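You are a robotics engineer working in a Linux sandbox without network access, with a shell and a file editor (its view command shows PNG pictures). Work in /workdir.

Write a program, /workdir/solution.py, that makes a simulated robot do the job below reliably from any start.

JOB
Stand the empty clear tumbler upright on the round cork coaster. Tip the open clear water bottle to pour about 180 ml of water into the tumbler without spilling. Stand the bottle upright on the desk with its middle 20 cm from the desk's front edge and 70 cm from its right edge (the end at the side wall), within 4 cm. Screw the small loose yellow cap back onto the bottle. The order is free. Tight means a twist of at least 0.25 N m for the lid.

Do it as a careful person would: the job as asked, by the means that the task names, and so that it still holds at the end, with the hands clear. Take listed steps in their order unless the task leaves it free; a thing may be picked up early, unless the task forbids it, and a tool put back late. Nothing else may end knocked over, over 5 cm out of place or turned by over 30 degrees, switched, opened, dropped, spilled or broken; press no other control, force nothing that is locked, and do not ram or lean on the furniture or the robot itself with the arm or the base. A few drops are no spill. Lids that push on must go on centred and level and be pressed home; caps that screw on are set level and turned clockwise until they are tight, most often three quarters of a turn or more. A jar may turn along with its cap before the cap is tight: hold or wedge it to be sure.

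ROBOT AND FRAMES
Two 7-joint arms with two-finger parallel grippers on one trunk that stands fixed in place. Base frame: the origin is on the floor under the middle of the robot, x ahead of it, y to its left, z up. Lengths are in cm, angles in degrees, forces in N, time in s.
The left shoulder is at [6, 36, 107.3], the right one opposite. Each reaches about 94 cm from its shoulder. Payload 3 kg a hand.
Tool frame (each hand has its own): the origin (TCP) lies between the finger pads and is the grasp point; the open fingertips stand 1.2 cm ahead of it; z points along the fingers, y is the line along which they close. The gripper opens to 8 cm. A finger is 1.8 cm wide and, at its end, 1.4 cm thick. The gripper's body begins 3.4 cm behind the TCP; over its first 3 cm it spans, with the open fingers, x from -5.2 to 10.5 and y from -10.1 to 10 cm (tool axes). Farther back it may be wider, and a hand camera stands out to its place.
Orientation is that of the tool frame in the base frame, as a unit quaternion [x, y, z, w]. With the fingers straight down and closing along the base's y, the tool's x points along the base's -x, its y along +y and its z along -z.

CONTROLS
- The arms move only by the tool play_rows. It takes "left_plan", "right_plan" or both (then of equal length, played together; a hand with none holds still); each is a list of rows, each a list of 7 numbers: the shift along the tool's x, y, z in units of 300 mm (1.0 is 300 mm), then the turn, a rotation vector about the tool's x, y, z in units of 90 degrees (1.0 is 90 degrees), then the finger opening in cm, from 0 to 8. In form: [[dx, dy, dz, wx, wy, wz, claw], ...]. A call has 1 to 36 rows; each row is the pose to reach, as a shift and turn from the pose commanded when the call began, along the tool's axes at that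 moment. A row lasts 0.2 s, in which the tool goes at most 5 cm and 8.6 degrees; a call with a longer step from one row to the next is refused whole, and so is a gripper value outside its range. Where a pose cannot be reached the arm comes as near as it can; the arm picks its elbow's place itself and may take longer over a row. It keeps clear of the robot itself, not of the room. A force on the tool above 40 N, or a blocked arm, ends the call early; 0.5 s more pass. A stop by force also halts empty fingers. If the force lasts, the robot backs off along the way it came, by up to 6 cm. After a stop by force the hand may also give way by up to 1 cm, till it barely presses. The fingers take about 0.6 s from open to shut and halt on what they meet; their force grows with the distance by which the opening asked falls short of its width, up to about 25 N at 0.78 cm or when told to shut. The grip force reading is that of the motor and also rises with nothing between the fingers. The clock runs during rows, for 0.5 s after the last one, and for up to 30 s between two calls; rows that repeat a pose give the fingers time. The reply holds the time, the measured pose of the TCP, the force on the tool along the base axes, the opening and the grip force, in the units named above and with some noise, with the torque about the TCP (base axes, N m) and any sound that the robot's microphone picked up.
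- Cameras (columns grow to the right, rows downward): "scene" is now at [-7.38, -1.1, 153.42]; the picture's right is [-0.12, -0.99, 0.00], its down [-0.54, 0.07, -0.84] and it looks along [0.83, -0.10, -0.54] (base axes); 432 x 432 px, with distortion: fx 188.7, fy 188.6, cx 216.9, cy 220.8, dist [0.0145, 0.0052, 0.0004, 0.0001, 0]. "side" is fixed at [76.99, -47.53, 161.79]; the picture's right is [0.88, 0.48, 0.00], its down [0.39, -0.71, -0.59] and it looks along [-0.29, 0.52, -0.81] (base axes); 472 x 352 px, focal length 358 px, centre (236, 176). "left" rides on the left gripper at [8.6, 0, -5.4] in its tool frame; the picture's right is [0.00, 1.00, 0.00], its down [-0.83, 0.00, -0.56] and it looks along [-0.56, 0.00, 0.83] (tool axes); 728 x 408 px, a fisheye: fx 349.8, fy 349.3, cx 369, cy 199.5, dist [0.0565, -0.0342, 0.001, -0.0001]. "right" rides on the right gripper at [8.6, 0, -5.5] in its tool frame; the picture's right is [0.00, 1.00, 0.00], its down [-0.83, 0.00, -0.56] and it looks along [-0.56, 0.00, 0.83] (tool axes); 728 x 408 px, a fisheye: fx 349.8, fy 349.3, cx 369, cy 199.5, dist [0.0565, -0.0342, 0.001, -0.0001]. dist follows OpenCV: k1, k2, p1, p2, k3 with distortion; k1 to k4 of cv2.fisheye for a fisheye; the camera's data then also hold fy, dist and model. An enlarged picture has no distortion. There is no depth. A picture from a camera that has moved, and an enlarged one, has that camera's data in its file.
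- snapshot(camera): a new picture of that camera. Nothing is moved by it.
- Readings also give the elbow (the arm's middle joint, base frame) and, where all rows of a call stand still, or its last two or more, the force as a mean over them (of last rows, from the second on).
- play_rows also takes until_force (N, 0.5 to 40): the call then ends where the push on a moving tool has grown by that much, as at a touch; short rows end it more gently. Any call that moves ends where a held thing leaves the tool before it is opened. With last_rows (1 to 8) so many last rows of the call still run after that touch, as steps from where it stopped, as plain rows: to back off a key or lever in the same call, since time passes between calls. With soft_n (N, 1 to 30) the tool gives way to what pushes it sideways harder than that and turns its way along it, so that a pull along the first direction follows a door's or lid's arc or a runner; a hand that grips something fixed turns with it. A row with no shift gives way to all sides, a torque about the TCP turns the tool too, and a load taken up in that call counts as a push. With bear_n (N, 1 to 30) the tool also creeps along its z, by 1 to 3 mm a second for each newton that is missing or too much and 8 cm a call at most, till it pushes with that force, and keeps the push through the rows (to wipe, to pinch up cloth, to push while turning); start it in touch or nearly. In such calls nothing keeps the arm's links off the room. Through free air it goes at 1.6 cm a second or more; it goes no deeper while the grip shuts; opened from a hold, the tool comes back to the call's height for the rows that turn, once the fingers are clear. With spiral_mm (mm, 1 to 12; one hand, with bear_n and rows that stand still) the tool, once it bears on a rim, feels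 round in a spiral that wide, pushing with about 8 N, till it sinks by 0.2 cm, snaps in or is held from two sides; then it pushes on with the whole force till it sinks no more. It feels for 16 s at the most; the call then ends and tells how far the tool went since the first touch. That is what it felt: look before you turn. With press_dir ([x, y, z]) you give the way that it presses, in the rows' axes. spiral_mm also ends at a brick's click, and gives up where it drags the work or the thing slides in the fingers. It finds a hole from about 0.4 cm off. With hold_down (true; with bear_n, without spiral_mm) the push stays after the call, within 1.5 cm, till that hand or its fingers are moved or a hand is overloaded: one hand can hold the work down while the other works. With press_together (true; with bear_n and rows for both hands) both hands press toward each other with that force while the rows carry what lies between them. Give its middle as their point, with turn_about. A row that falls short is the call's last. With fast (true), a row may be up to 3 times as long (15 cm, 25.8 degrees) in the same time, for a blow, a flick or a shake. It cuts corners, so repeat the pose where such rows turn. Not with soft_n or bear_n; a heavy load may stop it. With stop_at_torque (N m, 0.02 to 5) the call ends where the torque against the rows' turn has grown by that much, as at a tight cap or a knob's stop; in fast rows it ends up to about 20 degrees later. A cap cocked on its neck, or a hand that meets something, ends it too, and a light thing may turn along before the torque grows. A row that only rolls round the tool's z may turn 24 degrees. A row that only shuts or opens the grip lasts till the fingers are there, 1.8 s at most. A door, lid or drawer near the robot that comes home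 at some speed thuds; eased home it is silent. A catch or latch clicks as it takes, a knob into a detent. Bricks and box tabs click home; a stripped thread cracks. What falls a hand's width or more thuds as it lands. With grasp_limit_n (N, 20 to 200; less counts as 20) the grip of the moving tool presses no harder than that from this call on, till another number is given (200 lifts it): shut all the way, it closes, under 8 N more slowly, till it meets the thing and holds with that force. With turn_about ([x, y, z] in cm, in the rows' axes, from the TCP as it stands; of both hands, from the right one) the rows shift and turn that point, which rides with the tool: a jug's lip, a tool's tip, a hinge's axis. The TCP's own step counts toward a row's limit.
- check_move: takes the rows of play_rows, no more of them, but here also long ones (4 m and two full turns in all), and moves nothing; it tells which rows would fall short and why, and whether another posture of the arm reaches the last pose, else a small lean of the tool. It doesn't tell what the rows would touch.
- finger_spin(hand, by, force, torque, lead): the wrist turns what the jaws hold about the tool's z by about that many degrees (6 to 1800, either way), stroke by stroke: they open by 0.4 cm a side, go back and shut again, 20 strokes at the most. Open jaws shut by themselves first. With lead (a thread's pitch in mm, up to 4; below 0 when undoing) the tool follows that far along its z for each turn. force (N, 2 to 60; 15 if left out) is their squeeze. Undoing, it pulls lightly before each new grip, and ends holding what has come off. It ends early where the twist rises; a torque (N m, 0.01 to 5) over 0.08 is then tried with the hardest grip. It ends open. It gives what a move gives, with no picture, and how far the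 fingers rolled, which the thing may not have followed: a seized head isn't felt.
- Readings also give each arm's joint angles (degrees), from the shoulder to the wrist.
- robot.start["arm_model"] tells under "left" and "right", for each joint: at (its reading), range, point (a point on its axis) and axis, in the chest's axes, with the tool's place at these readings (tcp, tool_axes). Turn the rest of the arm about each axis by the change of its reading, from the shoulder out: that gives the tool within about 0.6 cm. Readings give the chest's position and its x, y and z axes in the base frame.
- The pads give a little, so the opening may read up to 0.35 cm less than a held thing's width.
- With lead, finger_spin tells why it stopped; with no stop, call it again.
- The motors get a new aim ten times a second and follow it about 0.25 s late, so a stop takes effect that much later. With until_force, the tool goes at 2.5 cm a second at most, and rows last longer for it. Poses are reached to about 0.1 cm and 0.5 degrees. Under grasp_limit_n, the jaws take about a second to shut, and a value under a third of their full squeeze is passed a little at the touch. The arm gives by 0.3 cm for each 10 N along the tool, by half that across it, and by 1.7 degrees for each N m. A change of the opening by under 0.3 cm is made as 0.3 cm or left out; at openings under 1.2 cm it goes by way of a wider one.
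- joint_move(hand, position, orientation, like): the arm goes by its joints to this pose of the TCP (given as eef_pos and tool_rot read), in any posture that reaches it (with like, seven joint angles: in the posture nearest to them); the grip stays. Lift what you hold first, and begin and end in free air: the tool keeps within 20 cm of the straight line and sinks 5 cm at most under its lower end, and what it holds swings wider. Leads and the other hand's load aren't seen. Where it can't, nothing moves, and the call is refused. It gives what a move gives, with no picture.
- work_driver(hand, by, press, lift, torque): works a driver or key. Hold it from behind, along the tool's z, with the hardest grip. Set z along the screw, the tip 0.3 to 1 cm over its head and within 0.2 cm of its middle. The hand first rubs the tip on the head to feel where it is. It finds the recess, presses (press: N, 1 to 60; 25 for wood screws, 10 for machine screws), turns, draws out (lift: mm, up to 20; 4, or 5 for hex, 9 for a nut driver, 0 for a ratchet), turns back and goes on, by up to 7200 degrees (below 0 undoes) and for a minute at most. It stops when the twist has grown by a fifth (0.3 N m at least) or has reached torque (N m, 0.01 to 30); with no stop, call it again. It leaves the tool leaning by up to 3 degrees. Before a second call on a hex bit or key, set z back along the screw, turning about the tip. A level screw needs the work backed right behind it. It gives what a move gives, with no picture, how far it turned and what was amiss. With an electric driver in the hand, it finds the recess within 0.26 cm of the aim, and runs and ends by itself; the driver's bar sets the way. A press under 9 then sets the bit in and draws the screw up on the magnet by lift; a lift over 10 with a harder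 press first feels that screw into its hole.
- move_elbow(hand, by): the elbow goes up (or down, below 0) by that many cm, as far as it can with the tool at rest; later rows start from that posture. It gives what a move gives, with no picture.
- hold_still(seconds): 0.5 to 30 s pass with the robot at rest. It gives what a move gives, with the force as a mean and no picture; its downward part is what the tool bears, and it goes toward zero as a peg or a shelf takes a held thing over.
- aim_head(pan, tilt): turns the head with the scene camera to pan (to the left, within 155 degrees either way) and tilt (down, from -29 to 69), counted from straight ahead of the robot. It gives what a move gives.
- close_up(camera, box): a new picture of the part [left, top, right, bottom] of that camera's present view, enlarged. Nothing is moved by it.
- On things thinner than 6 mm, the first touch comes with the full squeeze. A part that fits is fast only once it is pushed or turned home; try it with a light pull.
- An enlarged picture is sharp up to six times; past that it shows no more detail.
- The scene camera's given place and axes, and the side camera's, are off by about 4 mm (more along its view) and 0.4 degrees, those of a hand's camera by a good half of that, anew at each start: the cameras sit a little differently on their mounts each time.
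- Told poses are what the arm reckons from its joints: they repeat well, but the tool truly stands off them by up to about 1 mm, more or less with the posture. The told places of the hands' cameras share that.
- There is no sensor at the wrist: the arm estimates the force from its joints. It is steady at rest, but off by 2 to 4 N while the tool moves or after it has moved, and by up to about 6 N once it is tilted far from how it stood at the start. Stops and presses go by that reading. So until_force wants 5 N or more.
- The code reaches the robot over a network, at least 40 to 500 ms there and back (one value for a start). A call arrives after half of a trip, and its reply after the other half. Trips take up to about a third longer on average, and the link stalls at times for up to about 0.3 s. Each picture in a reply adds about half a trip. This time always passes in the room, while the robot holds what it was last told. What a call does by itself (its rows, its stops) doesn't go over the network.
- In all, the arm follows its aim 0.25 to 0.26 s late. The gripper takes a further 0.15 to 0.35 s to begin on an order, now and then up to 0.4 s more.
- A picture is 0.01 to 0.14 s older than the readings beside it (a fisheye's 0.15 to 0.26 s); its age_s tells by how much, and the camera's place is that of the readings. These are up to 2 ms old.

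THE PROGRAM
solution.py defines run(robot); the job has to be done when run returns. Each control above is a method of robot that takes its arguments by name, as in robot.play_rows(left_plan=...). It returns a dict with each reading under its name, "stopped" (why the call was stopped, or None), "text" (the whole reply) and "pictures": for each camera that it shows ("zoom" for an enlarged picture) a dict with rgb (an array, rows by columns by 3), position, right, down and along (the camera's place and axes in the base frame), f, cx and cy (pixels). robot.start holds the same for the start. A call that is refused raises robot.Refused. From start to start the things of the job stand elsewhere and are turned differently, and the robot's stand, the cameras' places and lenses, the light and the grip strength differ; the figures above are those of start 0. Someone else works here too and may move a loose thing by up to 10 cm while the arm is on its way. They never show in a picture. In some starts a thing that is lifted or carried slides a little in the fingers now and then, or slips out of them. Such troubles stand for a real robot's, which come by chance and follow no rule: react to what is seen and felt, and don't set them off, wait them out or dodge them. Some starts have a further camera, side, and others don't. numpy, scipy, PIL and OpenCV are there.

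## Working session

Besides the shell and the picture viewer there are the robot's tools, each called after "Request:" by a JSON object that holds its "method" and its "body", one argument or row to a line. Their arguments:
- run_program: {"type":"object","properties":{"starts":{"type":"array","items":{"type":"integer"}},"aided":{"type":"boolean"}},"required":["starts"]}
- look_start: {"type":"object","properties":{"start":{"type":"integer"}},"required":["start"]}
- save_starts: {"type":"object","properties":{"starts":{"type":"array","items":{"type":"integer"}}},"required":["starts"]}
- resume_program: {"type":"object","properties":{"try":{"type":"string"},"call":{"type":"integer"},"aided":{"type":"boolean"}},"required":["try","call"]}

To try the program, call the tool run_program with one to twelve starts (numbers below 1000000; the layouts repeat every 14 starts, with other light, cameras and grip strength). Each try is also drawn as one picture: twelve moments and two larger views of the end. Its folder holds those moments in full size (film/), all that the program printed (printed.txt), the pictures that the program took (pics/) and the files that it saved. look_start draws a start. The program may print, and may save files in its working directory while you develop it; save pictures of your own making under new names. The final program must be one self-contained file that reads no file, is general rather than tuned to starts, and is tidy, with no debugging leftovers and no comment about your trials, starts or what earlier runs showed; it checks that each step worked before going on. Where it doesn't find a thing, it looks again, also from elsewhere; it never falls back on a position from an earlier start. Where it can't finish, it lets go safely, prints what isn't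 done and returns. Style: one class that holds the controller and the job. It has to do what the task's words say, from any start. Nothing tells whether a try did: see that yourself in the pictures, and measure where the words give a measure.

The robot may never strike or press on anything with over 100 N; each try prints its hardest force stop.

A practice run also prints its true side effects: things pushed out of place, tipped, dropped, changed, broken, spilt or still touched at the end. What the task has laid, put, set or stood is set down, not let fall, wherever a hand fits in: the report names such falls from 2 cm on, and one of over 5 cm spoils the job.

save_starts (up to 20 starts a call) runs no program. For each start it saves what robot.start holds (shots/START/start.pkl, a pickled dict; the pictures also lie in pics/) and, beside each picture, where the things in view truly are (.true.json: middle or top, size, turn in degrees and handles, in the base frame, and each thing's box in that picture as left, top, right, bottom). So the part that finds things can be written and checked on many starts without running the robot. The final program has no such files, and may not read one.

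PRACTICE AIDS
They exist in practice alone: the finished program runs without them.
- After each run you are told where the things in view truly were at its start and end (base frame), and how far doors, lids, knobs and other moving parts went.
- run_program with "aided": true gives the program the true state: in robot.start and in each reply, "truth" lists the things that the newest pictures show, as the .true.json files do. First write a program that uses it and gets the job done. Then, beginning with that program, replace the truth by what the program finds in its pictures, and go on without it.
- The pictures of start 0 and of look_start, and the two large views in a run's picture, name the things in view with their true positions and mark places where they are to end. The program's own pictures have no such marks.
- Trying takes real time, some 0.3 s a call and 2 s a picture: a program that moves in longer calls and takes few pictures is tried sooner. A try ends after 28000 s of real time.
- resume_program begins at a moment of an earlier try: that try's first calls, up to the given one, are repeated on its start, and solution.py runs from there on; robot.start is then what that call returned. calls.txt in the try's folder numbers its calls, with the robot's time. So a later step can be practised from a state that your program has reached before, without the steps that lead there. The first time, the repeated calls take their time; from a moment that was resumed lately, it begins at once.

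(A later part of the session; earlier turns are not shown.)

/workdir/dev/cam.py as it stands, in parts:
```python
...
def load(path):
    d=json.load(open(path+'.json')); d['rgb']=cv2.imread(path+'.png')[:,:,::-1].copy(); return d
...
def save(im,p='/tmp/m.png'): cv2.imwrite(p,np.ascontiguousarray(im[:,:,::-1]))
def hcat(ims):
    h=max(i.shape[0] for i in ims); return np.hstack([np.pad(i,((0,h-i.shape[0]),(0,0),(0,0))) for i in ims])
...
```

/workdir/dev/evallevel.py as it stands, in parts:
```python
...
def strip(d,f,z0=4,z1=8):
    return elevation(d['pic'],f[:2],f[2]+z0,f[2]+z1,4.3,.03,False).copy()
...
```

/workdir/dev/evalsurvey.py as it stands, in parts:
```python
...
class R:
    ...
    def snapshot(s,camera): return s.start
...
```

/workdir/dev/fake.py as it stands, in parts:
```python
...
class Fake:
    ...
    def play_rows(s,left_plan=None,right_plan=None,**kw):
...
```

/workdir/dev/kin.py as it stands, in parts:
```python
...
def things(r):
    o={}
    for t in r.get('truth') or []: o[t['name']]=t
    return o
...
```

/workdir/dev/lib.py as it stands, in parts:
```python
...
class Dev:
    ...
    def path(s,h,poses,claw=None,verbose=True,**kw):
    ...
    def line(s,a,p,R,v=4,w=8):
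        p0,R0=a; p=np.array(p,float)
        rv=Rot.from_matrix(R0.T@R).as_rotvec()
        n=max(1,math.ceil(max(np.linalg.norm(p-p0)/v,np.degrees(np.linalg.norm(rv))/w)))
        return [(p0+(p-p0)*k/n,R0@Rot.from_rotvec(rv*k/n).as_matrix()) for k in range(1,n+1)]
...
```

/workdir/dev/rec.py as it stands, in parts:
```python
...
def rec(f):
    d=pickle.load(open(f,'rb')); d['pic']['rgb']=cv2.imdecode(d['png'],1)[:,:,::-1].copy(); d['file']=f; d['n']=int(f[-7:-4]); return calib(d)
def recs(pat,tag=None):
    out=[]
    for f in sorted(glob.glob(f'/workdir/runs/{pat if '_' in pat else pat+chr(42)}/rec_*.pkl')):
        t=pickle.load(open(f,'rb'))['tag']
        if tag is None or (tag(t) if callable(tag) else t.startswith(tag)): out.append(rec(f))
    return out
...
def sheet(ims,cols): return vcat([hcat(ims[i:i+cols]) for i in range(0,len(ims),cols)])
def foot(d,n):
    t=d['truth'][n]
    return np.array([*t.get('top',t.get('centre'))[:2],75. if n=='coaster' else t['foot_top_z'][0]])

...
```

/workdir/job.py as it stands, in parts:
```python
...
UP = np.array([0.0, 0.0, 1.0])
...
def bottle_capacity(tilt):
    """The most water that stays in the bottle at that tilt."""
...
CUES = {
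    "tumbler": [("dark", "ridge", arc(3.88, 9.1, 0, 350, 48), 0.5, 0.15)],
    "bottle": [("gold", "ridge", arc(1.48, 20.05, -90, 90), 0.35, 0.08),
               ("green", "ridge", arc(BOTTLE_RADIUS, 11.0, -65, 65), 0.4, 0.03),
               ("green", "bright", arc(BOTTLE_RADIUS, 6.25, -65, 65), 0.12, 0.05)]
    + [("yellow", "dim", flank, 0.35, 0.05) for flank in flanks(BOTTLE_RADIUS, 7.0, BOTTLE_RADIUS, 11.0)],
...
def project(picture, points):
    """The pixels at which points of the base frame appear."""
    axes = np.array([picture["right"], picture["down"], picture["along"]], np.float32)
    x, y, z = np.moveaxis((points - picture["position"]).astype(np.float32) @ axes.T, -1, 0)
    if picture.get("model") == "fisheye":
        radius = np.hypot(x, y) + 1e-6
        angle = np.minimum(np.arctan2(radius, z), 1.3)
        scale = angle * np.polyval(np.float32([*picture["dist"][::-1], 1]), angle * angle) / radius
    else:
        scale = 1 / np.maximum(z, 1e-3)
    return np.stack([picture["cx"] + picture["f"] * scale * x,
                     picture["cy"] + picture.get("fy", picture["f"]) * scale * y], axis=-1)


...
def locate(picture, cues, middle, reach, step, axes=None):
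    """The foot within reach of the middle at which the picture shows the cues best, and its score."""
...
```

Request:
{"method": "run_program", "body": {
  "starts": [127,128,138,139],
  "aided": true
}}

```text
start 127: the program ran to its end; ended at 327 s after 191 calls; force stops 0; side effects: none; picture: runs/025_start127/film.png
truly, at the start (base frame, cm): tumbler middle [78.2, -21.9, 79.6], turned -76.0 degrees; coaster top [63.7, 13.7, 75.6], turned 26.0 degrees; water bottle middle [80.1, 9.4, 85.6], turned -75.0 degrees; desk top [100.5, -2.0, 75.0], turned -90.0 degrees; coaster middle [63.7, 13.7, 75.3], turned 26.0 degrees
truly, at the end (base frame, cm): tumbler middle [64.0, 13.7, 80.2], turned -74.0 degrees; coaster top [63.7, 13.7, 75.6], turned 26.0 degrees; water bottle middle [78.8, -13.9, 85.6], turned -15.0 degrees; desk top [100.5, -2.0, 75.0], turned -90.0 degrees; lid middle [78.8, -13.9, 96.0], turned 36.0 degrees
truly, parts that move: desk left drawer slides from 0 (shut) to 380 (open) mm: 0 at the start, 0 to 0 on the way, 0 at the end; desk right drawer slides from 0 (shut) to 380 (open) mm: 0 at the start, 0 to 0 on the way, 0 at the end; hand vacuum power button slides from 0 (shut) to 2 (open) mm: -0 at the start, -0 to -0 on the way, -0 at the end
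[61] t=116 w=222 WEIGH [ 0.7  0.4 -3.1] [[1.6, -0.7, -7.3], [0.9, -1.1, -4.2]]
[117] t=166 w=637 levels 66.7:0 71.3:0 74.3:0 76.4:0 78.0:0 79.3:0 80.4:0 81.5:22 82.5:34 83.4:45 84.4:62 85.3:80 86.3:93 87.2:115 87.7:132 87.9:144 88.0:152 88.2:160 88.3:166 88.4:168 88.5:174 88.7:180 76.7:178
[135] t=211 w=713 WEIGH [ 1.2 -0.9 -4.5] [[1.7, 1.9, -6.9], [0.5, 2.8, -2.4]]
Done, with 178 ml

start 128: the program ran to its end; ended at 407 s after 226 calls; force stops 1, the hardest at 40 N; side effects: none; picture: runs/025_start128/film.png
truly, at the start (base frame, cm): tumbler middle [71.8, -17.4, 79.6], turned -133.0 degrees; coaster top [84.5, -4.3, 75.6], turned -90.0 degrees; water bottle middle [77.4, 10.4, 85.6], turned -93.0 degrees; desk top [105.5, -2.0, 75.0], turned -90.0 degrees
truly, at the end (base frame, cm): tumbler middle [84.0, -4.5, 80.2], turned 164.0 degrees; coaster top [84.6, -4.2, 75.6], turned -90.0 degrees; water bottle middle [83.0, -14.5, 85.6], turned -93.0 degrees; desk top [105.5, -2.0, 75.0], turned -90.0 degrees; lid middle [83.0, -14.5, 96.0], turned 17.0 degrees
truly, parts that move: desk left drawer slides from 0 (shut) to 380 (open) mm: 0 at the start, 0 to 0 on the way, 0 at the end; desk right drawer slides from 0 (shut) to 380 (open) mm: 0 at the start, 0 to 0 on the way, 0 at the end; desk cleaner bottle trigger turns from 0 (shut) to 20 (open) degrees: -0 at the start, -0 to -0 on the way, -0 at the end
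[62] t=123 w=232 WEIGH [ 2.  -0.4 -2. ] [[2.5, 1.3, -1.9], [0.5, 1.7, 0.1]]
Setback: stopped in row 6 (left hand): the force on the tool passed its limit at 40 N (the readings are from after the stop); the commanded pose is now the measured one
[78] t=151 w=293 MOVED? bottle [80.97  8.   75.  ] -> [79.37  9.18 75.  ]
[96] t=188 w=350 WEIGH [-1.  -0.2 -2.7] [[1.8, 0.8, -2.5], [2.8, 1.0, 0.2]]
[152] t=243 w=767 levels 66.7:0 71.3:0 74.3:0 76.4:0 78.0:0 79.3:0 80.4:0 81.5:0 82.5:0 83.4:32 84.4:50 85.3:66 86.3:84 87.2:99 88.0:113 88.6:133 88.8:141 88.9:150 89.0:158 89.2:166 89.3:171 89.5:174 89.6:178 77.6:176
[168] t=283 w=834 WEIGH [-1.1  0.6 -1.5] [[0.0, 1.1, -1.7], [1.1, 0.5, -0.2]]
Done, with 176 ml

start 138: the program ran to its end; ended at 385 s after 201 calls; force stops 0; side effects: none; picture: runs/025_start138/film.png
truly, at the start (base frame, cm): tumbler middle [62.5, -18.5, 79.6], turned 122.0 degrees; coaster top [66.3, -3.5, 75.6], turned -123.0 degrees; water bottle middle [87.5, 24.6, 85.6], turned -180.0 degrees; desk top [100.5, 8.0, 75.0], turned -90.0 degrees; coaster middle [66.3, -3.5, 75.3], turned -123.0 degrees
truly, at the end (base frame, cm): tumbler middle [66.2, -3.5, 80.2], turned 123.0 degrees; coaster top [66.3, -3.5, 75.6], turned -123.0 degrees; water bottle middle [78.0, -3.7, 85.6], turned 159.0 degrees; desk top [100.5, 8.0, 75.0], turned -90.0 degrees; lid middle [78.0, -3.7, 96.0], turned 42.0 degrees
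truly, parts that move: desk left drawer slides from 0 (shut) to 380 (open) mm: 0 at the start, 0 to 0 on the way, 0 at the end; desk right drawer slides from 0 (shut) to 380 (open) mm: 0 at the start, 0 to 0 on the way, 0 at the end; hand vacuum power button slides from 0 (shut) to 2 (open) mm: -0 at the start, -0 to -0 on the way, -0 at the end; desk fan speed dial turns from 0 (shut) to 120 (open) degrees: 0 at the start, 0 to 0 on the way, 0 at the end; desk cleaner bottle trigger turns from 0 (shut) to 20 (open) degrees: -0 at the start, -0 to -0 on the way, -0 at the end
[62] t=134 w=240 WEIGH [-0.3 -0.6 -2.8] [[3.1, -1.3, -3.7], [3.4, -0.7, -0.9]]
[128] t=210 w=777 levels 66.7:0 71.3:0 74.3:0 76.4:0 78.0:0 79.3:0 80.4:0 81.5:0 82.5:0 83.4:0 84.4:0 85.3:36 86.3:51 87.2:69 88.2:84 89.1:102 89.9:120 90.4:136 90.5:144 90.7:153 90.8:156 91.0:165 91.1:169 91.2:172 91.4:175 91.5:176 91.7:178 91.8:180
[144] t=252 w=845 WEIGH [-0.1  1.3 -0.8] [[1.9, -1.0, -1.7], [2.0, -2.3, -0.9]]
Done, with 176 ml

start 139: the program ran to its end; ended at 349 s after 197 calls; force stops 0; side effects: none; picture: runs/025_start139/film.png
truly, at the start (base frame, cm): tumbler middle [68.0, -15.7, 79.6], turned -25.0 degrees; coaster top [62.7, 0.2, 75.6], turned -172.0 degrees; water bottle middle [65.3, 19.6, 85.6], turned 4.0 degrees; desk top [95.5, 3.0, 75.0], turned -90.0 degrees; lid middle [64.0, 9.6, 75.6], turned -90.0 degrees
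truly, at the end (base frame, cm): tumbler middle [62.4, 0.0, 80.2], turned -24.0 degrees; coaster top [62.7, 0.2, 75.6], turned -172.0 degrees; water bottle middle [73.1, -9.0, 85.6], turned 8.0 degrees; desk top [95.5, 3.0, 75.0], turned -90.0 degrees; lid middle [73.1, -9.0, 96.0], turned 42.0 degrees
truly, parts that move: desk left drawer slides from 0 (shut) to 380 (open) mm: 0 at the start, 0 to 0 on the way, 0 at the end; desk right drawer slides from 0 (shut) to 380 (open) mm: 0 at the start, 0 to 0 on the way, 0 at the end; hand vacuum power button slides from 0 (shut) to 2 (open) mm: -0 at the start, -0 to -0 on the way, -0 at the end
[62] t=123 w=234 WEIGH [-1.2  2.  -4.8] [[2.3, 1.7, -3.9], [3.5, -0.3, 0.9]]
[124] t=183 w=701 levels 66.7:0 71.3:0 74.3:0 76.4:0 78.0:0 79.3:0 80.4:0 81.5:0 82.5:0 83.4:0 84.4:0 85.3:0 86.3:41 87.2:57 88.2:73 89.1:91 90.1:112 90.7:127 91.1:144 91.2:152 91.3:159 91.5:162 91.6:167 91.8:171 91.9:174 92.1:178 80.1:176
[139] t=220 w=757 WEIGH [ 0.9  1.4 -1.8] [[3.6, 1.3, -1.0], [2.7, -0.1, 0.8]]
Done, with 176 ml
```

```bash
cd /workdir; cut -c1-220 runs/025_start128/log.txt | sed -n 8,30p; sed -n 60,72p runs/025_start128/calls.txt; ls runs/025_start128/film
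```

```text
[28] t=58 w=120 look right ('tumbler',) True {'tumbler': (0.0, -0.0, 0.0)}
[31] t=65 w=128 took right tumbler [ 74.68 -19.79  82.3   50.    10.     0.  ] 0.46
[33] t=66 w=133 look left () True {}
[36] t=70 w=144 look right ('coaster',) True {'coaster': (-0.5, -0.3, 0.0)}
[37] t=73 w=148 down right [84.02 -4.6  75.79] 0.43
[41] t=77 w=158 look right ('tumbler', 'coaster') True {'coaster': (-0.6, -0.4, 0.0), 'tumbler': (-0.0, -0.2, 0.0)}
[43] t=81 w=165 look right () True {}
[48] t=91 w=180 look left ('bottle',) True {'bottle': (0.2, -0.4, 0.0)}
[50] t=98 w=192 look left ('bottle',) True {'bottle': (0.2, -0.4, 0.0)}
[53] t=103 w=201 took left bottle [ 77.28  10.24  83.   -40.    90.   180.  ] 6.01
[62] t=123 w=232 WEIGH [ 2.  -0.4 -2. ] [[2.5, 1.3, -1.9], [0.5, 1.7, 0.1]]
[63] t=123 w=234 look right () True {}
[63] t=123 w=235 pour plan ((-30, 1), array([ 77.82, -15.5 ,  91.16,  60.  ,  40.  ,   0.  ]))
  [66] t=131 play_rows stopped: stopped in row 6 (left hand): the force on the tool passed its limit at 40 N (the readings are from after the stop); the commanded pose is now the mea
Setback: stopped in row 6 (left hand): the force on the tool passed its limit at 40 N (the readings are from after the stop); the commanded pose is now the measured one
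[70] t=139 w=270 down left [80.97  8.   76.81] 5.91
[78] t=151 w=293 MOVED? bottle [80.97  8.   75.  ] -> [79.37  9.18 75.  ]
[78] t=151 w=293 survey {'coaster': [84.4, -5.0], 'cap': [77.0, -36.1], 'tumbler': [84.0, -4.8], 'bottle': [79.4, 9.2]} err {'coaster': (-0.2, -0.8, 0.0), 'tumbler': (-0.1, -0.3, 0.0), 'bottle': (-0.0, 0.2, 0.0)} goal [ 
[79] t=151 w=296 look right () True {}
[82] t=157 w=303 look left ('bottle',) True {'bottle': (-0.1, 0.1, 0.0)}
[84] t=164 w=313 look left ('bottle',) True {'bottle': (-0.1, 0.2, 0.0)}
[87] t=169 w=320 took left bottle [ 79.05   9.46  83.   -45.    90.   180.  ] 6.04
[96] t=188 w=350 WEIGH [-1.  -0.2 -2.7] [[1.8, 0.8, -2.5], [2.8, 1.0, 0.2]]
60 119.7 s play_rows
61 120.7 s play_rows
62 122.8 s play_rows
63 122.9 s snapshot
64 127.3 s play_rows
65 129.6 s play_rows
66 131.3 s play_rows
67 135.4 s play_rows
68 136.5 s play_rows
69 137.7 s play_rows
70 138.9 s play_rows
71 141.0 s play_rows
72 142.8 s play_rows
00_0s.png
01_21s.png
02_51s.png
03_70s.png
04_87s.png
05_118s.png
06_143s.png
07_185s.png
08_221s.png
09_262s.png
10_353s.png
11_407s.png
```

View /workdir/runs/025_start128/film.png

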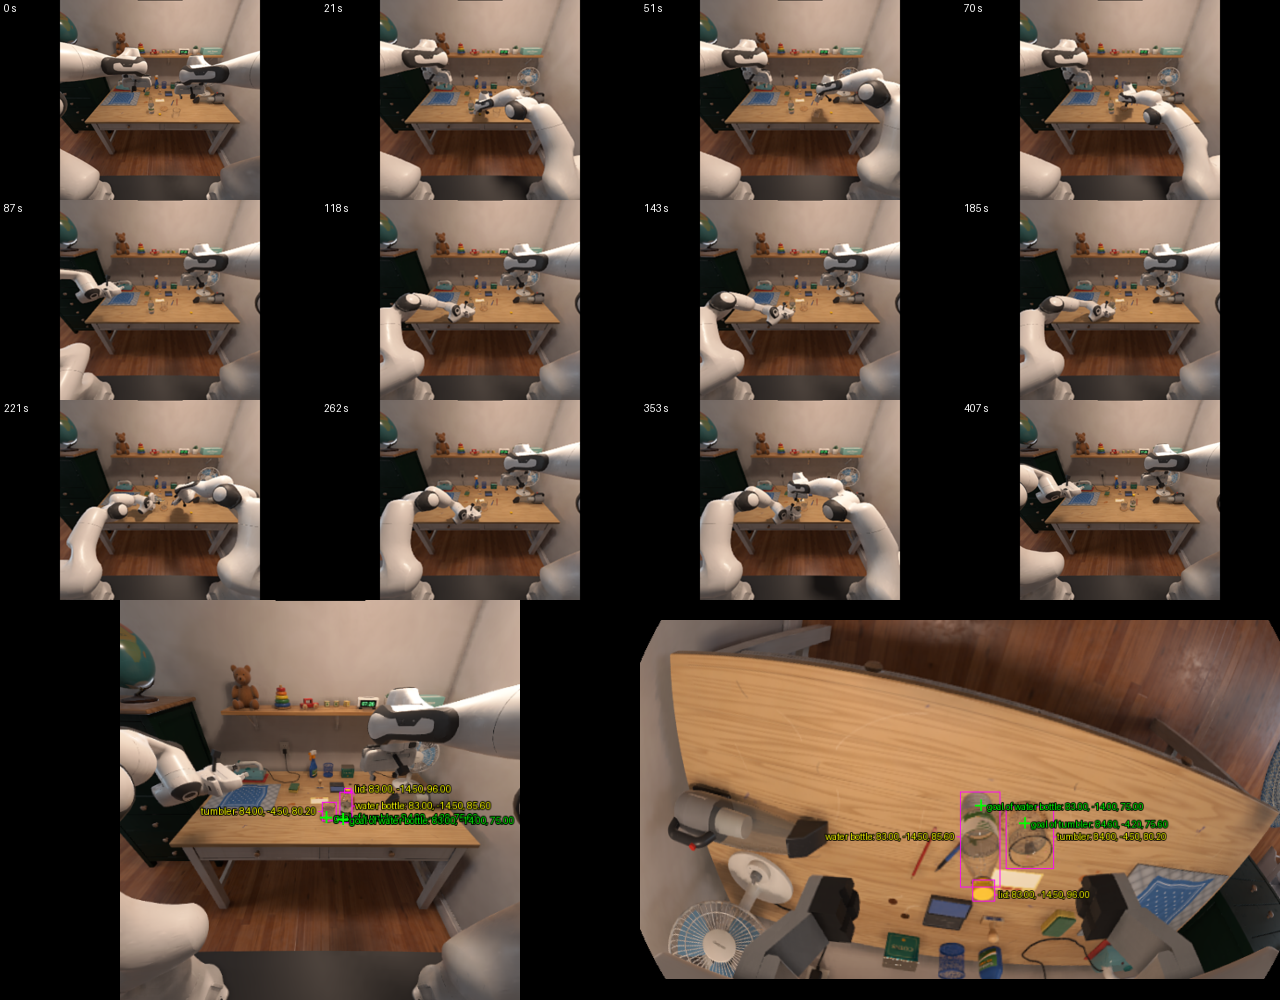

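```bash
cd /workdir; cat > solution.py <<'E'
import sys; sys.path.insert(0,'/workdir/dev')
import numpy as np, kin, cv2
def show(r,tag):
    print(tag,r['t'],r['left_eef_pos'],r['left_wrist_force'],r['left_wrist_torque'],r['left_opening'],r['left_joint angles'],r['left_elbow'],r.get('stopped'))
def run(robot):
    show(robot.start,'start')
    for c in ('right','left','scene'):
        r=robot.snapshot(camera=c); t=kin.things(r); print(c,t.get('water bottle'))
E
```

```text
(no output)
```

Request:
{"method": "resume_program", "body": {
  "try": "025_start128",
  "call": 66,
  "aided": true
}}

```text
start 128: the program ran to its end; ended at 132 s after 3 calls; force stops 1, the hardest at 40 N; side effects: bottle is still touched; picture: runs/026_start128/film.png
truly, at the start (base frame, cm): tumbler middle [71.8, -17.4, 79.6], turned -133.0 degrees; coaster top [84.5, -4.3, 75.6], turned -90.0 degrees; water bottle middle [77.4, 10.4, 85.6], turned -93.0 degrees; desk top [105.5, -2.0, 75.0], turned -90.0 degrees
truly, at the end (base frame, cm): tumbler middle [84.1, -4.5, 80.2], turned 164.0 degrees; coaster top [84.6, -4.2, 75.6], turned -90.0 degrees; water bottle middle [81.9, 9.8, 85.9], turned -84.0 degrees; desk top [105.5, -2.0, 75.0], turned -90.0 degrees; coaster middle [84.6, -4.2, 75.3], turned -90.0 degrees; pen middle [97.0, -16.3, 75.5], turned -20.0 degrees; index card middle [103.0, 1.0, 75.0], its own corners [[98.9, 7.1, 75.0], [99.5, -5.5, 75.0], [107.1, -5.1, 75.0], [106.5, 7.5, 75.0]], 100% lying open; lid middle [76.8, -36.0, 75.6], turned -90.0 degrees; pencil middle [99.0, -22.3, 75.4], turned -8.0 degrees; desk left drawer middle [85.5, 35.8, 63.3], slid to 0.0 (shut 0.0, open 38.0); sponge middle [117.0, 20.0, 76.6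]; desk right drawer middle [85.5, -39.7, 63.3], slid to 0.0 (shut 0.0, open 38.0); rubber stamp middle [120.0, 0.7, 78.9], turned -90.0 degrees; ink pad middle [120.0, -12.3, 75.8], turned -90.0 degrees
truly, parts that move: desk left drawer slides from 0 (shut) to 380 (open) mm: 0 at the start, 0 to 0 on the way, 0 at the end; desk right drawer slides from 0 (shut) to 380 (open) mm: 0 at the start, 0 to 0 on the way, 0 at the end; hand vacuum power button slides from 0 (shut) to 2 (open) mm: -0 at the start, -0 to -0 on the way, -0 at the end
start 131.3 [81.8, 9.75, 84.84] [0.7, 1.7, 2.1] [0.29, 0.22, -0.09] 5.94 [-21.0, 69.0, 46.8, 84.6, 133.2, 37.4, -8.5] [37.59, 41.71, 113.3] stopped in row 6 (left hand): the force on the tool passed its limit at 40 N (the readings are from after the stop); the commanded pose is now the measured one
right {'name': 'water bottle', 'centre': [81.9, 9.8, 85.9], 'size': [6.4, 6.4, 21.3], 'yaw': -84.0, 'tilt': 9, 'foot_top_z': [74.7, 97.1]}
left {'name': 'water bottle', 'centre': [81.9, 9.8, 85.9], 'size': [6.4, 6.4, 21.3], 'yaw': -84.0, 'tilt': 9, 'foot_top_z': [74.7, 97.1]}
scene {'name': 'water bottle', 'centre': [81.9, 9.8, 85.9], 'size': [6.4, 6.4, 21.3], 'yaw': -84.0, 'tilt': 9, 'foot_top_z': [74.7, 97.1]}
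```

Request:
{"method": "resume_program", "body": {
  "try": "025_start128",
  "call": 65,
  "aided": true
}}

```text
start 128: the program ran to its end; ended at 130 s after 3 calls; force stops 0; side effects: bottle is still touched; picture: runs/027_start128/film.png
truly, at the start (base frame, cm): tumbler middle [71.8, -17.4, 79.6], turned -133.0 degrees; coaster top [84.5, -4.3, 75.6], turned -90.0 degrees; water bottle middle [77.4, 10.4, 85.6], turned -93.0 degrees; desk top [105.5, -2.0, 75.0], turned -90.0 degrees
truly, at the end (base frame, cm): tumbler middle [84.1, -4.5, 80.2], turned 164.0 degrees; coaster top [84.6, -4.2, 75.6], turned -90.0 degrees; water bottle middle [77.2, 10.3, 85.7], turned -90.0 degrees; desk top [105.5, -2.0, 75.0], turned -90.0 degrees; coaster middle [84.6, -4.2, 75.3], turned -90.0 degrees; pen middle [97.0, -16.3, 75.5], turned -20.0 degrees; lid middle [76.8, -36.0, 75.6], turned -90.0 degrees; pencil middle [99.0, -22.3, 75.4], turned -8.0 degrees; index card middle [103.0, 1.0, 75.0], its own corners [[98.9, 7.1, 75.0], [99.5, -5.5, 75.0], [107.1, -5.1, 75.0], [106.5, 7.5, 75.0]], 100% lying open; desk left drawer middle [85.5, 35.8, 63.3], slid to 0.0 (shut 0.0, open 38.0); desk right drawer middle [85.5, -39.7, 63.3], slid to 0.0 (shut 0.0, open 38.0); sponge middle [117.0, 20.0, 76.6]; ink pad middle [120.0, -12.3, 75.8], turned -90.0 degrees; rubber stamp middle [120.0, 0.7, 78.9], turned -90.0 degrees
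truly, parts that move: desk left drawer slides from 0 (shut) to 380 (open) mm: 0 at the start, 0 to 0 on the way, 0 at the end; desk right drawer slides from 0 (shut) to 380 (open) mm: 0 at the start, 0 to 0 on the way, 0 at the end; hand vacuum power button slides from 0 (shut) to 2 (open) mm: -0 at the start, -0 to -0 on the way, -0 at the end
start 129.6 [77.27, 10.2, 84.69] [1.6, 1.1, 0.4] [0.03, 0.04, -0.44] 6.01 [-26.5, 65.5, 48.0, 96.0, 132.0, 41.4, -11.5] [36.49, 44.31, 115.4] None
right {'name': 'water bottle', 'centre': [77.2, 10.3, 85.7], 'size': [6.4, 6.4, 21.3], 'yaw': -90.0, 'tilt': 0, 'foot_top_z': [75.0, 96.3]}
left {'name': 'water bottle', 'centre': [77.2, 10.3, 85.7], 'size': [6.4, 6.4, 21.3], 'yaw': -90.0, 'tilt': 0, 'foot_top_z': [75.0, 96.3]}
scene {'name': 'water bottle', 'centre': [77.2, 10.3, 85.7], 'size': [6.4, 6.4, 21.3], 'yaw': -90.0, 'tilt': 0, 'foot_top_z': [75.0, 96.3]}
```

```bash
cd /workdir; grep -h "down left\|down right" runs/02[0-5]_*/log.txt runs/0[12]*/printed.txt | awk '{print $4,$5}' | sort | uniq -c; python - <<'E'
import glob,re
for f in sorted(glob.glob('/workdir/runs/0[12]*/log.txt')+glob.glob('/workdir/runs/0[12]*/printed.txt')):
    last={}
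    for l in open(f):
        m=re.search(r't=(\d+).* took (\w+) (\w+)',l)
        if m: last[m[2]]=(m[3],int(m[1]))
        m=re.search(r't=(\d+).* down (\w+) \[(.*?)\]',l)
        if m:
            z=float(m[3].split()[2]); n=last.get(m[2],('?',0)); base=75.6+.15 if n[0]=='tumbler' else 75
            if abs(z-base)>.25: print(f[14:28],m[2],n,m[1],round(z-base,2))
        if ' aim ' in l: print('      ',f[14:28],l.strip()[:80])
E
```

```text
     46 down left
     93 down right
      1 left [68.04
      1 right [
      1 right [76.85
      1 right [78.02
014_start0/pri left ('bottle', 149) 208 0.27
015_start13/pr right ('tumbler', 62) 75 1.15
015_start9/pri right ('cap', 52) 66 0.34
015_start9/pri left ('bottle', 169) 228 1.02
       021_start10/pr [58] t=120 w=235 aim [-0.32 -0.   -0.17] [ 0.    0.   -0.03]
021_start10/pr left ('bottle', 107) 207 -0.29
021_start3/pri right ('cap', 56) 67 -0.58
       021_start3/pri [80] t=130 w=255 aim [-0.02  0.   -0.3 ] [0.   0.   0.13]
       021_start4/pri [60] t=105 w=219 aim [-0.04  0.   -0.3 ] [0.   0.   0.11]
       021_start7/pri [60] t=121 w=223 aim [ 0.19  0.   -0.38] [0.  0.  0.2]
023_start106/p right ('cap', 214) 392 0.92
023_start106/p right ('cap', 476) 630 0.28
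024_start116/l left ('bottle', 203) 209 1.74
       025_start127/l [70] t=132 w=263 aim [ 0.08 -0.   -0.02] [0.   0.   0.22]
025_start128/l left ('bottle', 103) 139 1.81
       025_start128/l [103] t=203 w=392 aim [-1.5  -0.    0.41] [0.   0.   0.24]
       025_start138/l [69] t=149 w=274 aim [ 0.21 -0.   -0.36] [0.   0.   0.26]
       025_start139/l [69] t=136 w=266 aim [-0.17 -0.    0.04] [0.   0.   0.11]
```

```bash
cd /workdir; cat > solution.py <<'E'
import sys; sys.path.insert(0,'/workdir/dev')
import numpy as np, kin, cv2
def run(robot):
    for i in range(8):
        d=[.9,.9,1.1,1.1,0,0,0,0][i]
        r=robot.play_rows(left_plan=[[d/30*k/3,0,0,0,0,0,0] for k in (1,2,3)])
        r=robot.snapshot(camera='left'); t=kin.things(r)['water bottle']; print(r['t'],r['left_eef_pos'],r['left_wrist_force'],r['left_opening'],r['left_finger_force'],t['centre'],t['tilt'])
E
```

```text
(no output)
```

Request:
{"method": "resume_program", "body": {
  "try": "025_start128",
  "call": 64,
  "aided": true
}}

```text
start 128: the program crashed; ended at 129 s after 2 calls; force stops 0; side effects: bottle is still touched; picture: runs/028_start128/film.png
truly, at the start (base frame, cm): tumbler middle [71.8, -17.4, 79.6], turned -133.0 degrees; coaster top [84.5, -4.3, 75.6], turned -90.0 degrees; water bottle middle [77.4, 10.4, 85.6], turned -93.0 degrees; desk top [105.5, -2.0, 75.0], turned -90.0 degrees
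truly, at the end (base frame, cm): tumbler middle [84.1, -4.5, 80.2], turned 164.0 degrees; coaster top [84.6, -4.2, 75.6], turned -90.0 degrees; water bottle middle [77.2, 10.4, 85.6], turned -91.0 degrees; desk top [105.5, -2.0, 75.0], turned -90.0 degrees; coaster middle [84.6, -4.2, 75.3], turned -90.0 degrees; pen middle [97.0, -16.3, 75.5], turned -20.0 degrees; lid middle [76.8, -36.0, 75.6], turned -90.0 degrees; pencil middle [99.0, -22.3, 75.4], turned -8.0 degrees; index card middle [103.0, 1.0, 75.0], its own corners [[98.9, 7.1, 75.0], [99.5, -5.5, 75.0], [107.1, -5.1, 75.0], [106.5, 7.5, 75.0]], 100% lying open; desk left drawer middle [85.5, 35.8, 63.3], slid to 0.0 (shut 0.0, open 38.0); desk right drawer middle [85.5, -39.7, 63.3], slid to 0.0 (shut 0.0, open 38.0); sponge middle [117.0, 20.0, 76.6]; ink pad middle [120.0, -12.3, 75.8], turned -90.0 degrees; rubber stamp middle [120.0, 0.7, 78.9], turned -90.0 degrees
truly, parts that move: desk left drawer slides from 0 (shut) to 380 (open) mm: 0 at the start, 0 to 0 on the way, 0 at the end; desk right drawer slides from 0 (shut) to 380 (open) mm: 0 at the start, 0 to 0 on the way, 0 at the end; hand vacuum power button slides from 0 (shut) to 2 (open) mm: -0 at the start, -0 to -0 on the way, -0 at the end
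Traceback (most recent call last):
  File "solution.py", line 7, in run
    r=robot.snapshot(camera='left'); t=kin.things(r)['water bottle']; print(r['t'],r['left_eef_pos'],r['left_wrist_force'],r['left_opening'],r['left_finger_force'],t['centre'],t['tilt'])
                                                                            ~^^^^^
KeyError: 't'
```

```bash
cd /workdir; sed -i "s/r=robot.snapshot(camera='left'); t=kin.things(r)/t=kin.things(robot.snapshot(camera='left'))/" solution.py
```

```text
(no output)
```

Request:
{"method": "resume_program", "body": {
  "try": "025_start128",
  "call": 64,
  "aided": true
}}

```text
start 128: the program ran to its end; ended at 140 s after 16 calls; force stops 0; side effects: bottle is still touched; picture: runs/029_start128/film.png
truly, at the start (base frame, cm): tumbler middle [71.8, -17.4, 79.6], turned -133.0 degrees; coaster top [84.5, -4.3, 75.6], turned -90.0 degrees; water bottle middle [77.4, 10.4, 85.6], turned -93.0 degrees; desk top [105.5, -2.0, 75.0], turned -90.0 degrees
truly, at the end (base frame, cm): tumbler middle [84.1, -4.5, 80.2], turned 164.0 degrees; coaster top [84.6, -4.2, 75.6], turned -90.0 degrees; water bottle middle [77.3, 10.2, 88.6], turned -89.0 degrees; desk top [105.5, -2.0, 75.0], turned -90.0 degrees; coaster middle [84.6, -4.2, 75.3], turned -90.0 degrees; pen middle [97.0, -16.3, 75.5], turned -20.0 degrees; lid middle [76.8, -36.0, 75.6], turned -90.0 degrees; pencil middle [99.0, -22.3, 75.4], turned -8.0 degrees; index card middle [103.0, 1.0, 75.0], its own corners [[98.9, 7.1, 75.0], [99.5, -5.5, 75.0], [107.1, -5.1, 75.0], [106.5, 7.5, 75.0]], 100% lying open; desk left drawer middle [85.5, 35.8, 63.3], slid to 0.0 (shut 0.0, open 38.0); desk right drawer middle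 [85.5, -39.7, 63.3], slid to 0.0 (shut 0.0, open 38.0); sponge middle [117.0, 20.0, 76.6]; ink pad middle [120.0, -12.3, 75.8], turned -90.0 degrees; rubber stamp middle [120.0, 0.7, 78.9], turned -90.0 degrees
truly, parts that move: desk left drawer slides from 0 (shut) to 380 (open) mm: 0 at the start, 0 to 0 on the way, 0 at the end; desk right drawer slides from 0 (shut) to 380 (open) mm: 0 at the start, 0 to 0 on the way, 0 at the end
129.2 [77.29, 10.27, 83.98] [1.2, 1.6, 3.4] 6.01 27.6 [77.2, 10.4, 85.6] 0
130.7 [77.24, 10.27, 84.72] [2.9, 1.3, -5.8] 6.01 27.7 [77.2, 10.4, 86.4] 0
132.1 [77.23, 10.27, 85.92] [0.9, 0.0, -3.3] 5.97 26.5 [77.2, 10.3, 87.6] 0
133.6 [77.23, 10.2, 86.98] [1.0, 0.4, -3.5] 5.97 26.5 [77.3, 10.2, 88.6] 0
135.0 [77.23, 10.2, 86.97] [0.9, 0.4, -3.2] 5.97 26.7 [77.3, 10.2, 88.6] 0
136.5 [77.23, 10.2, 86.97] [1.0, 0.3, -3.3] 5.97 26.9 [77.3, 10.2, 88.6] 0
137.9 [77.23, 10.2, 86.97] [1.0, 0.3, -3.3] 5.97 26.4 [77.3, 10.2, 88.6] 0
139.4 [77.23, 10.2, 86.98] [1.0, 0.3, -3.3] 5.97 26.7 [77.3, 10.2, 88.6] 0
```

```bash
cd /workdir; cat > /tmp/s.py <<'E'
import sys; sys.path.insert(0,'/workdir/dev')
from rec import *
import job
for run in sorted(glob.glob('/workdir/runs/02[15]_*'))+sorted(glob.glob('/workdir/runs/019_*')):
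    out=[]
    for f in sorted(glob.glob(run+'/rec_*.pkl')):
        d=pickle.load(open(f,'rb'))
        if d['tag'].startswith(('read_level','aim_lip')) and 'bottle' in d['seen'] and 'meas' in d:
            p,R=d['meas']['left']; out.append(R.T@(np.array(d['truth']['bottle']['centre'])-p))
    if out: out=np.array(out); print(run[-12:],len(out),out[0],out.min(0),out.max(0))
E
python /tmp/s.py; grep -n "down left\|WEIGH\|look left ('bottle" runs/025_start139/log.txt runs/025_start127/log.txt | cut -c1-120
```

```text
/021_start10 32 [ 2.64 -0.01  0.23] [ 2.56 -0.1   0.13] [2.69 0.04 0.26]
s/021_start3 29 [2.53 0.07 0.03] [ 2.49 -0.02 -0.06] [2.64 0.08 0.08]
s/021_start4 30 [2.6  0.   0.12] [ 2.54 -0.06  0.04] [2.66 0.04 0.17]
s/021_start7 29 [ 2.52 -0.18  0.02] [ 2.34 -0.21 -0.05] [ 2.52 -0.06  0.05]
025_start127 25 [ 2.61 -0.01  0.26] [ 2.54 -0.05  0.26] [2.69 0.05 0.33]
025_start128 26 [ 1.05 -0.06  0.41] [ 0.92 -0.12  0.41] [ 1.09 -0.01  0.49]
025_start138 31 [ 2.61 -0.02  0.17] [ 2.52 -0.05  0.08] [2.65 0.06 0.2 ]
025_start139 29 [ 2.62 -0.03  0.5 ] [ 2.56 -0.04  0.45] [2.64 0.09 0.57]
runs/025_start139/log.txt:15:[48] t=90 w=175 look left ('bottle',) True {'bottle': (0.2, -0.4, 0.0)}
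runs/025_start139/log.txt:16:[50] t=97 w=188 look left ('bottle',) True {'bottle': (0.2, -0.5, 0.0)}
runs/025_start139/log.txt:18:[62] t=123 w=234 WEIGH [-1.2  2.  -4.8] [[2.3, 1.7, -3.9], [3.5, -0.3, 0.9]]
runs/025_start139/log.txt:23:[128] t=196 w=722 down left [62.91 13.93 74.91] 6.01
runs/025_start139/log.txt:24:[139] t=220 w=757 WEIGH [ 0.9  1.4 -1.8] [[3.6, 1.3, -1.0], [2.7, -0.1, 0.8]]
runs/025_start127/log.txt:15:[47] t=85 w=172 look left ('bottle',) True {'bottle': (0.0, -0.2, 0.0)}
runs/025_start127/log.txt:16:[49] t=92 w=183 look left ('bottle',) True {'bottle': (0.1, -0.2, 0.0)}
runs/025_start127/log.txt:18:[61] t=116 w=222 WEIGH [ 0.7  0.4 -3.1] [[1.6, -0.7, -7.3], [0.9, -1.1, -4.2]]
runs/025_start127/log.txt:23:[124] t=188 w=682 down left [64.12 -6.05 75.12] 5.81
runs/025_start127/log.txt:24:[135] t=211 w=713 WEIGH [ 1.2 -0.9 -4.5] [[1.7, 1.9, -6.9], [0.5, 2.8, -2.4]]
```

```bash
cd /workdir; cat > solution.py <<'E'
import sys; sys.path.insert(0,'/workdir/dev')
import numpy as np, kin, cv2, pickle
def run(robot):
    robot.play_rows(left_plan=[[0,0,0,0,0,0,8]]*6); out=[]
    for d in (7,6):
        r=robot.play_rows(left_plan=[[0,0,-d/30*k/8,0,0,0,8] for k in range(1,9)]); robot.hold_still(seconds=1)
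        s=robot.snapshot(camera='left'); out.append((s['pictures']['left'],kin.things(s),r['left_eef_pos'],r['left_tool_rot']))
    pickle.dump(out,open('after.pkl','wb'))
E
```

```text
(no output)
```

Request:
{"method": "resume_program", "body": {
  "try": "025_start139",
  "call": 139,
  "aided": true
}}

```text
start 139: the program ran to its end; ended at 232 s after 7 calls; force stops 0; side effects: none; picture: runs/030_start139/film.png
truly, at the start (base frame, cm): tumbler middle [68.0, -15.7, 79.6], turned -25.0 degrees; coaster top [62.7, 0.2, 75.6], turned -172.0 degrees; water bottle middle [65.3, 19.6, 85.6], turned 4.0 degrees; desk top [95.5, 3.0, 75.0], turned -90.0 degrees; lid middle [64.0, 9.6, 75.6], turned -90.0 degrees
truly, at the end (base frame, cm): tumbler middle [62.4, 0.0, 80.2], turned -24.0 degrees; coaster top [62.7, 0.2, 75.6], turned -172.0 degrees; water bottle middle [62.9, 14.0, 85.6], turned 11.0 degrees; desk top [95.5, 3.0, 75.0], turned -90.0 degrees; coaster middle [62.7, 0.2, 75.3], turned -172.0 degrees; desk left drawer middle [75.5, 40.7, 63.3], slid to 0.0 (shut 0.0, open 38.0); index card middle [93.0, 6.0, 75.0], its own corners [[88.9, 12.1, 75.0], [89.5, -0.6, 75.0], [97.1, -0.2, 75.0], [96.5, 12.5, 75.0]], 100% lying open; lid middle [66.9, -36.1, 75.6], turned -89.0 degrees
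truly, parts that move: desk left drawer slides from 0 (shut) to 380 (open) mm: 0 at the start, 0 to 0 on the way, 0 at the end; desk right drawer slides from 0 (shut) to 380 (open) mm: 0 at the start, 0 to 0 on the way, 0 at the end; hand vacuum power button slides from 0 (shut) to 2 (open) mm: -0 at the start, -0 to -0 on the way, -0 at the end
```

```bash
cd /workdir; cat > /tmp/s.py <<'E'
import sys; sys.path.insert(0,'/workdir/dev')
from rec import *
import job
from scipy.spatial.transform import Rotation
def unwrap(pic,xy,r,z0,z1,res=.02):
    t=np.asarray(pic['position'])[:2]-xy; a0=np.arctan2(t[1],t[0]); A=a0+np.radians(np.arange(-65,65,.35)); Z=np.arange(z1,z0,-res)
    P=np.stack(np.broadcast_arrays(xy[0]+r*np.cos(A)[None],xy[1]+r*np.sin(A)[None],75+Z[:,None]),-1)
    uv=project(pic,P).astype(np.float32); im=cv2.remap(pic['rgb'],uv[...,0],uv[...,1],cv2.INTER_CUBIC).copy()
    for z in range(int(z0)+1,int(z1)+1):
        y=int(round((z1-z)/res)); cv2.line(im,(0,y),(14,y),(0,255,255),1); cv2.putText(im,str(z),(16,y+4),0,.45,(0,255,255),1); cv2.line(im,(180,y),(190,y),(0,255,255),1)
    return im
d=rec('/workdir/runs/025_start139/rec_050.pkl'); ims=[unwrap(d['pic'],foot(d,'bottle')[:2],3.15,0,14)]
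err=d['meas']['left'][1].T@(d['pic']['position']-d['meas']['left'][0])
for pic,t,p,q in pickle.load(open('/workdir/runs/030_start139/after.pkl','rb')):
    pic=dict(pic); pic['position']=np.array(p)+Rotation.from_quat(q).as_matrix()@err
    ims.append(unwrap(pic,np.array(t['water bottle']['centre'][:2]),3.15,0,14))
save(hcat(ims))
print(job.bottle_capacity(85.3),job.bottle_capacity(84.4),job.bottle_capacity(92.1))
E
python /tmp/s.py
```

```text
244.00873520229294 265.02333057689077 92.46005083946959
```

View /tmp/m.png

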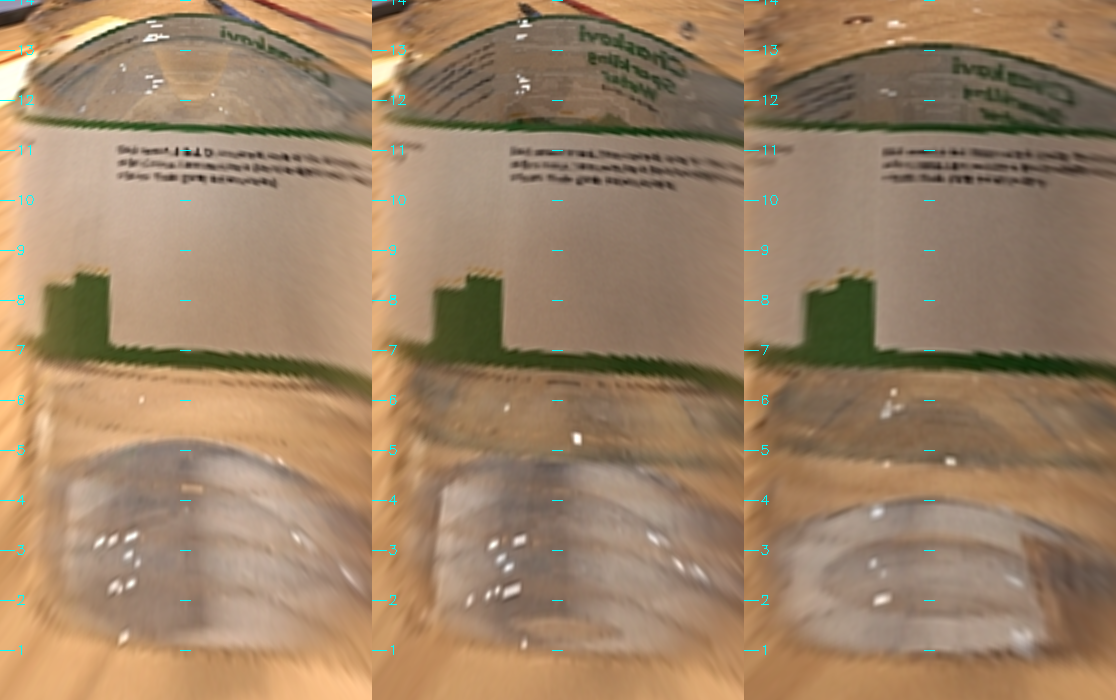

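```bash
cd /workdir; ls runs/029_start128/pics | head -5; ls runs/026_start128/pics; cat > /tmp/s.py <<'E'
import sys; sys.path.insert(0,'/workdir/dev')
from rec import *
import job
from job import *
P=sorted(glob.glob('/workdir/runs/029_start128/pics/*left.png'))
ims=[cv2.imread(P[-1])[:,:,::-1],cv2.imread(sorted(glob.glob('/workdir/runs/026_start128/pics/*left.png'))[-1])[:,:,::-1]]
R=[d for d in recs('02[45]_*','look coaster') if d['load']['right']]
for d in R:
    p,M=d['meas']['right']; f=p+M@d['load']['right'][1]; t=d['truth']['tumbler']
    g,s=locate(d['pic'],CUES['tumbler'],f,(1,1,3.5),.2)
    print(d['file'][14:27],d['pose']['right'][4],g-f,round(s,2),'true',np.array(t['centre'])-UP*4.6-f,t['tilt'])
ims+=[R[0]['pic']['rgb'],R[2]['pic']['rgb']]
save(sheet(ims,2))
E
python /tmp/s.py
```

```text
085_left.json
085_left.png
088_left.json
088_left.png
090_left.json
086_right.json
086_right.png
087_left.json
087_left.png
088_scene.json
088_scene.png
024_start112/ 0.0 [ 0.55 -0.07  0.02] 0.4 true [0.27 0.01 0.01] 3
024_start113/ 0.0 [ 1.25 -1.   -0.35] 0.35 true [ 0.23 -0.19  0.06] 3
024_start114/ 10.0 [ 1.12  1.23 -0.23] 0.18 true [ 0.11  0.25 -0.11] 4
024_start115/ 0.0 [ 0.88 -1.18 -0.4 ] 0.38 true [ 0.05 -0.23 -0.08] 3
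024_start116/ 0.0 [ 0.62  0.23 -0.03] 0.35 true [ 0.29 -0.01 -0.09] 3
024_start117/ 0.0 [ 1.1   0.22 -0.3 ] 0.31 true [ 0.29 -0.08 -0.  ] 3
024_start118/ 0.0 [ 0.97  0.48 -0.28] 0.3 true [ 0.28  0.   -0.04] 3
024_start119/ 0.0 [-0.75 -0.85 -0.25] 0.33 true [-0.25 -0.13 -0.08] 3
024_start120/ 0.0 [0.48 0.37 0.2 ] 0.31 true [0.25 0.12 0.01] 3
024_start121/ 10.0 [-1.3  -0.55  0.3 ] 0.22 true [-0.01  0.28 -0.07] 4
024_start122/ 10.0 [ 0.62 -0.18 -0.08] 0.2 true [ 0.29 -0.11 -0.11] 3
024_start123/ 0.0 [ 0.6   0.33 -0.1 ] 0.36 true [ 0.24  0.13 -0.01] 3
025_start127/ 0.0 [ 0.27 -0.45  0.1 ] 0.39 true [ 0.15 -0.19  0.09] 3
025_start128/ 10.0 [ 1.23  1.08 -0.08] 0.18 true [ 0.15  0.36 -0.09] 4
025_start138/ 0.0 [ 0.8  -1.12 -0.23] 0.35 true [ 0.03 -0.23  0.02] 3
025_start139/ 0.0 [ 1.35  0.07 -0.2 ] 0.36 true [ 0.29 -0.16 -0.02] 3
```

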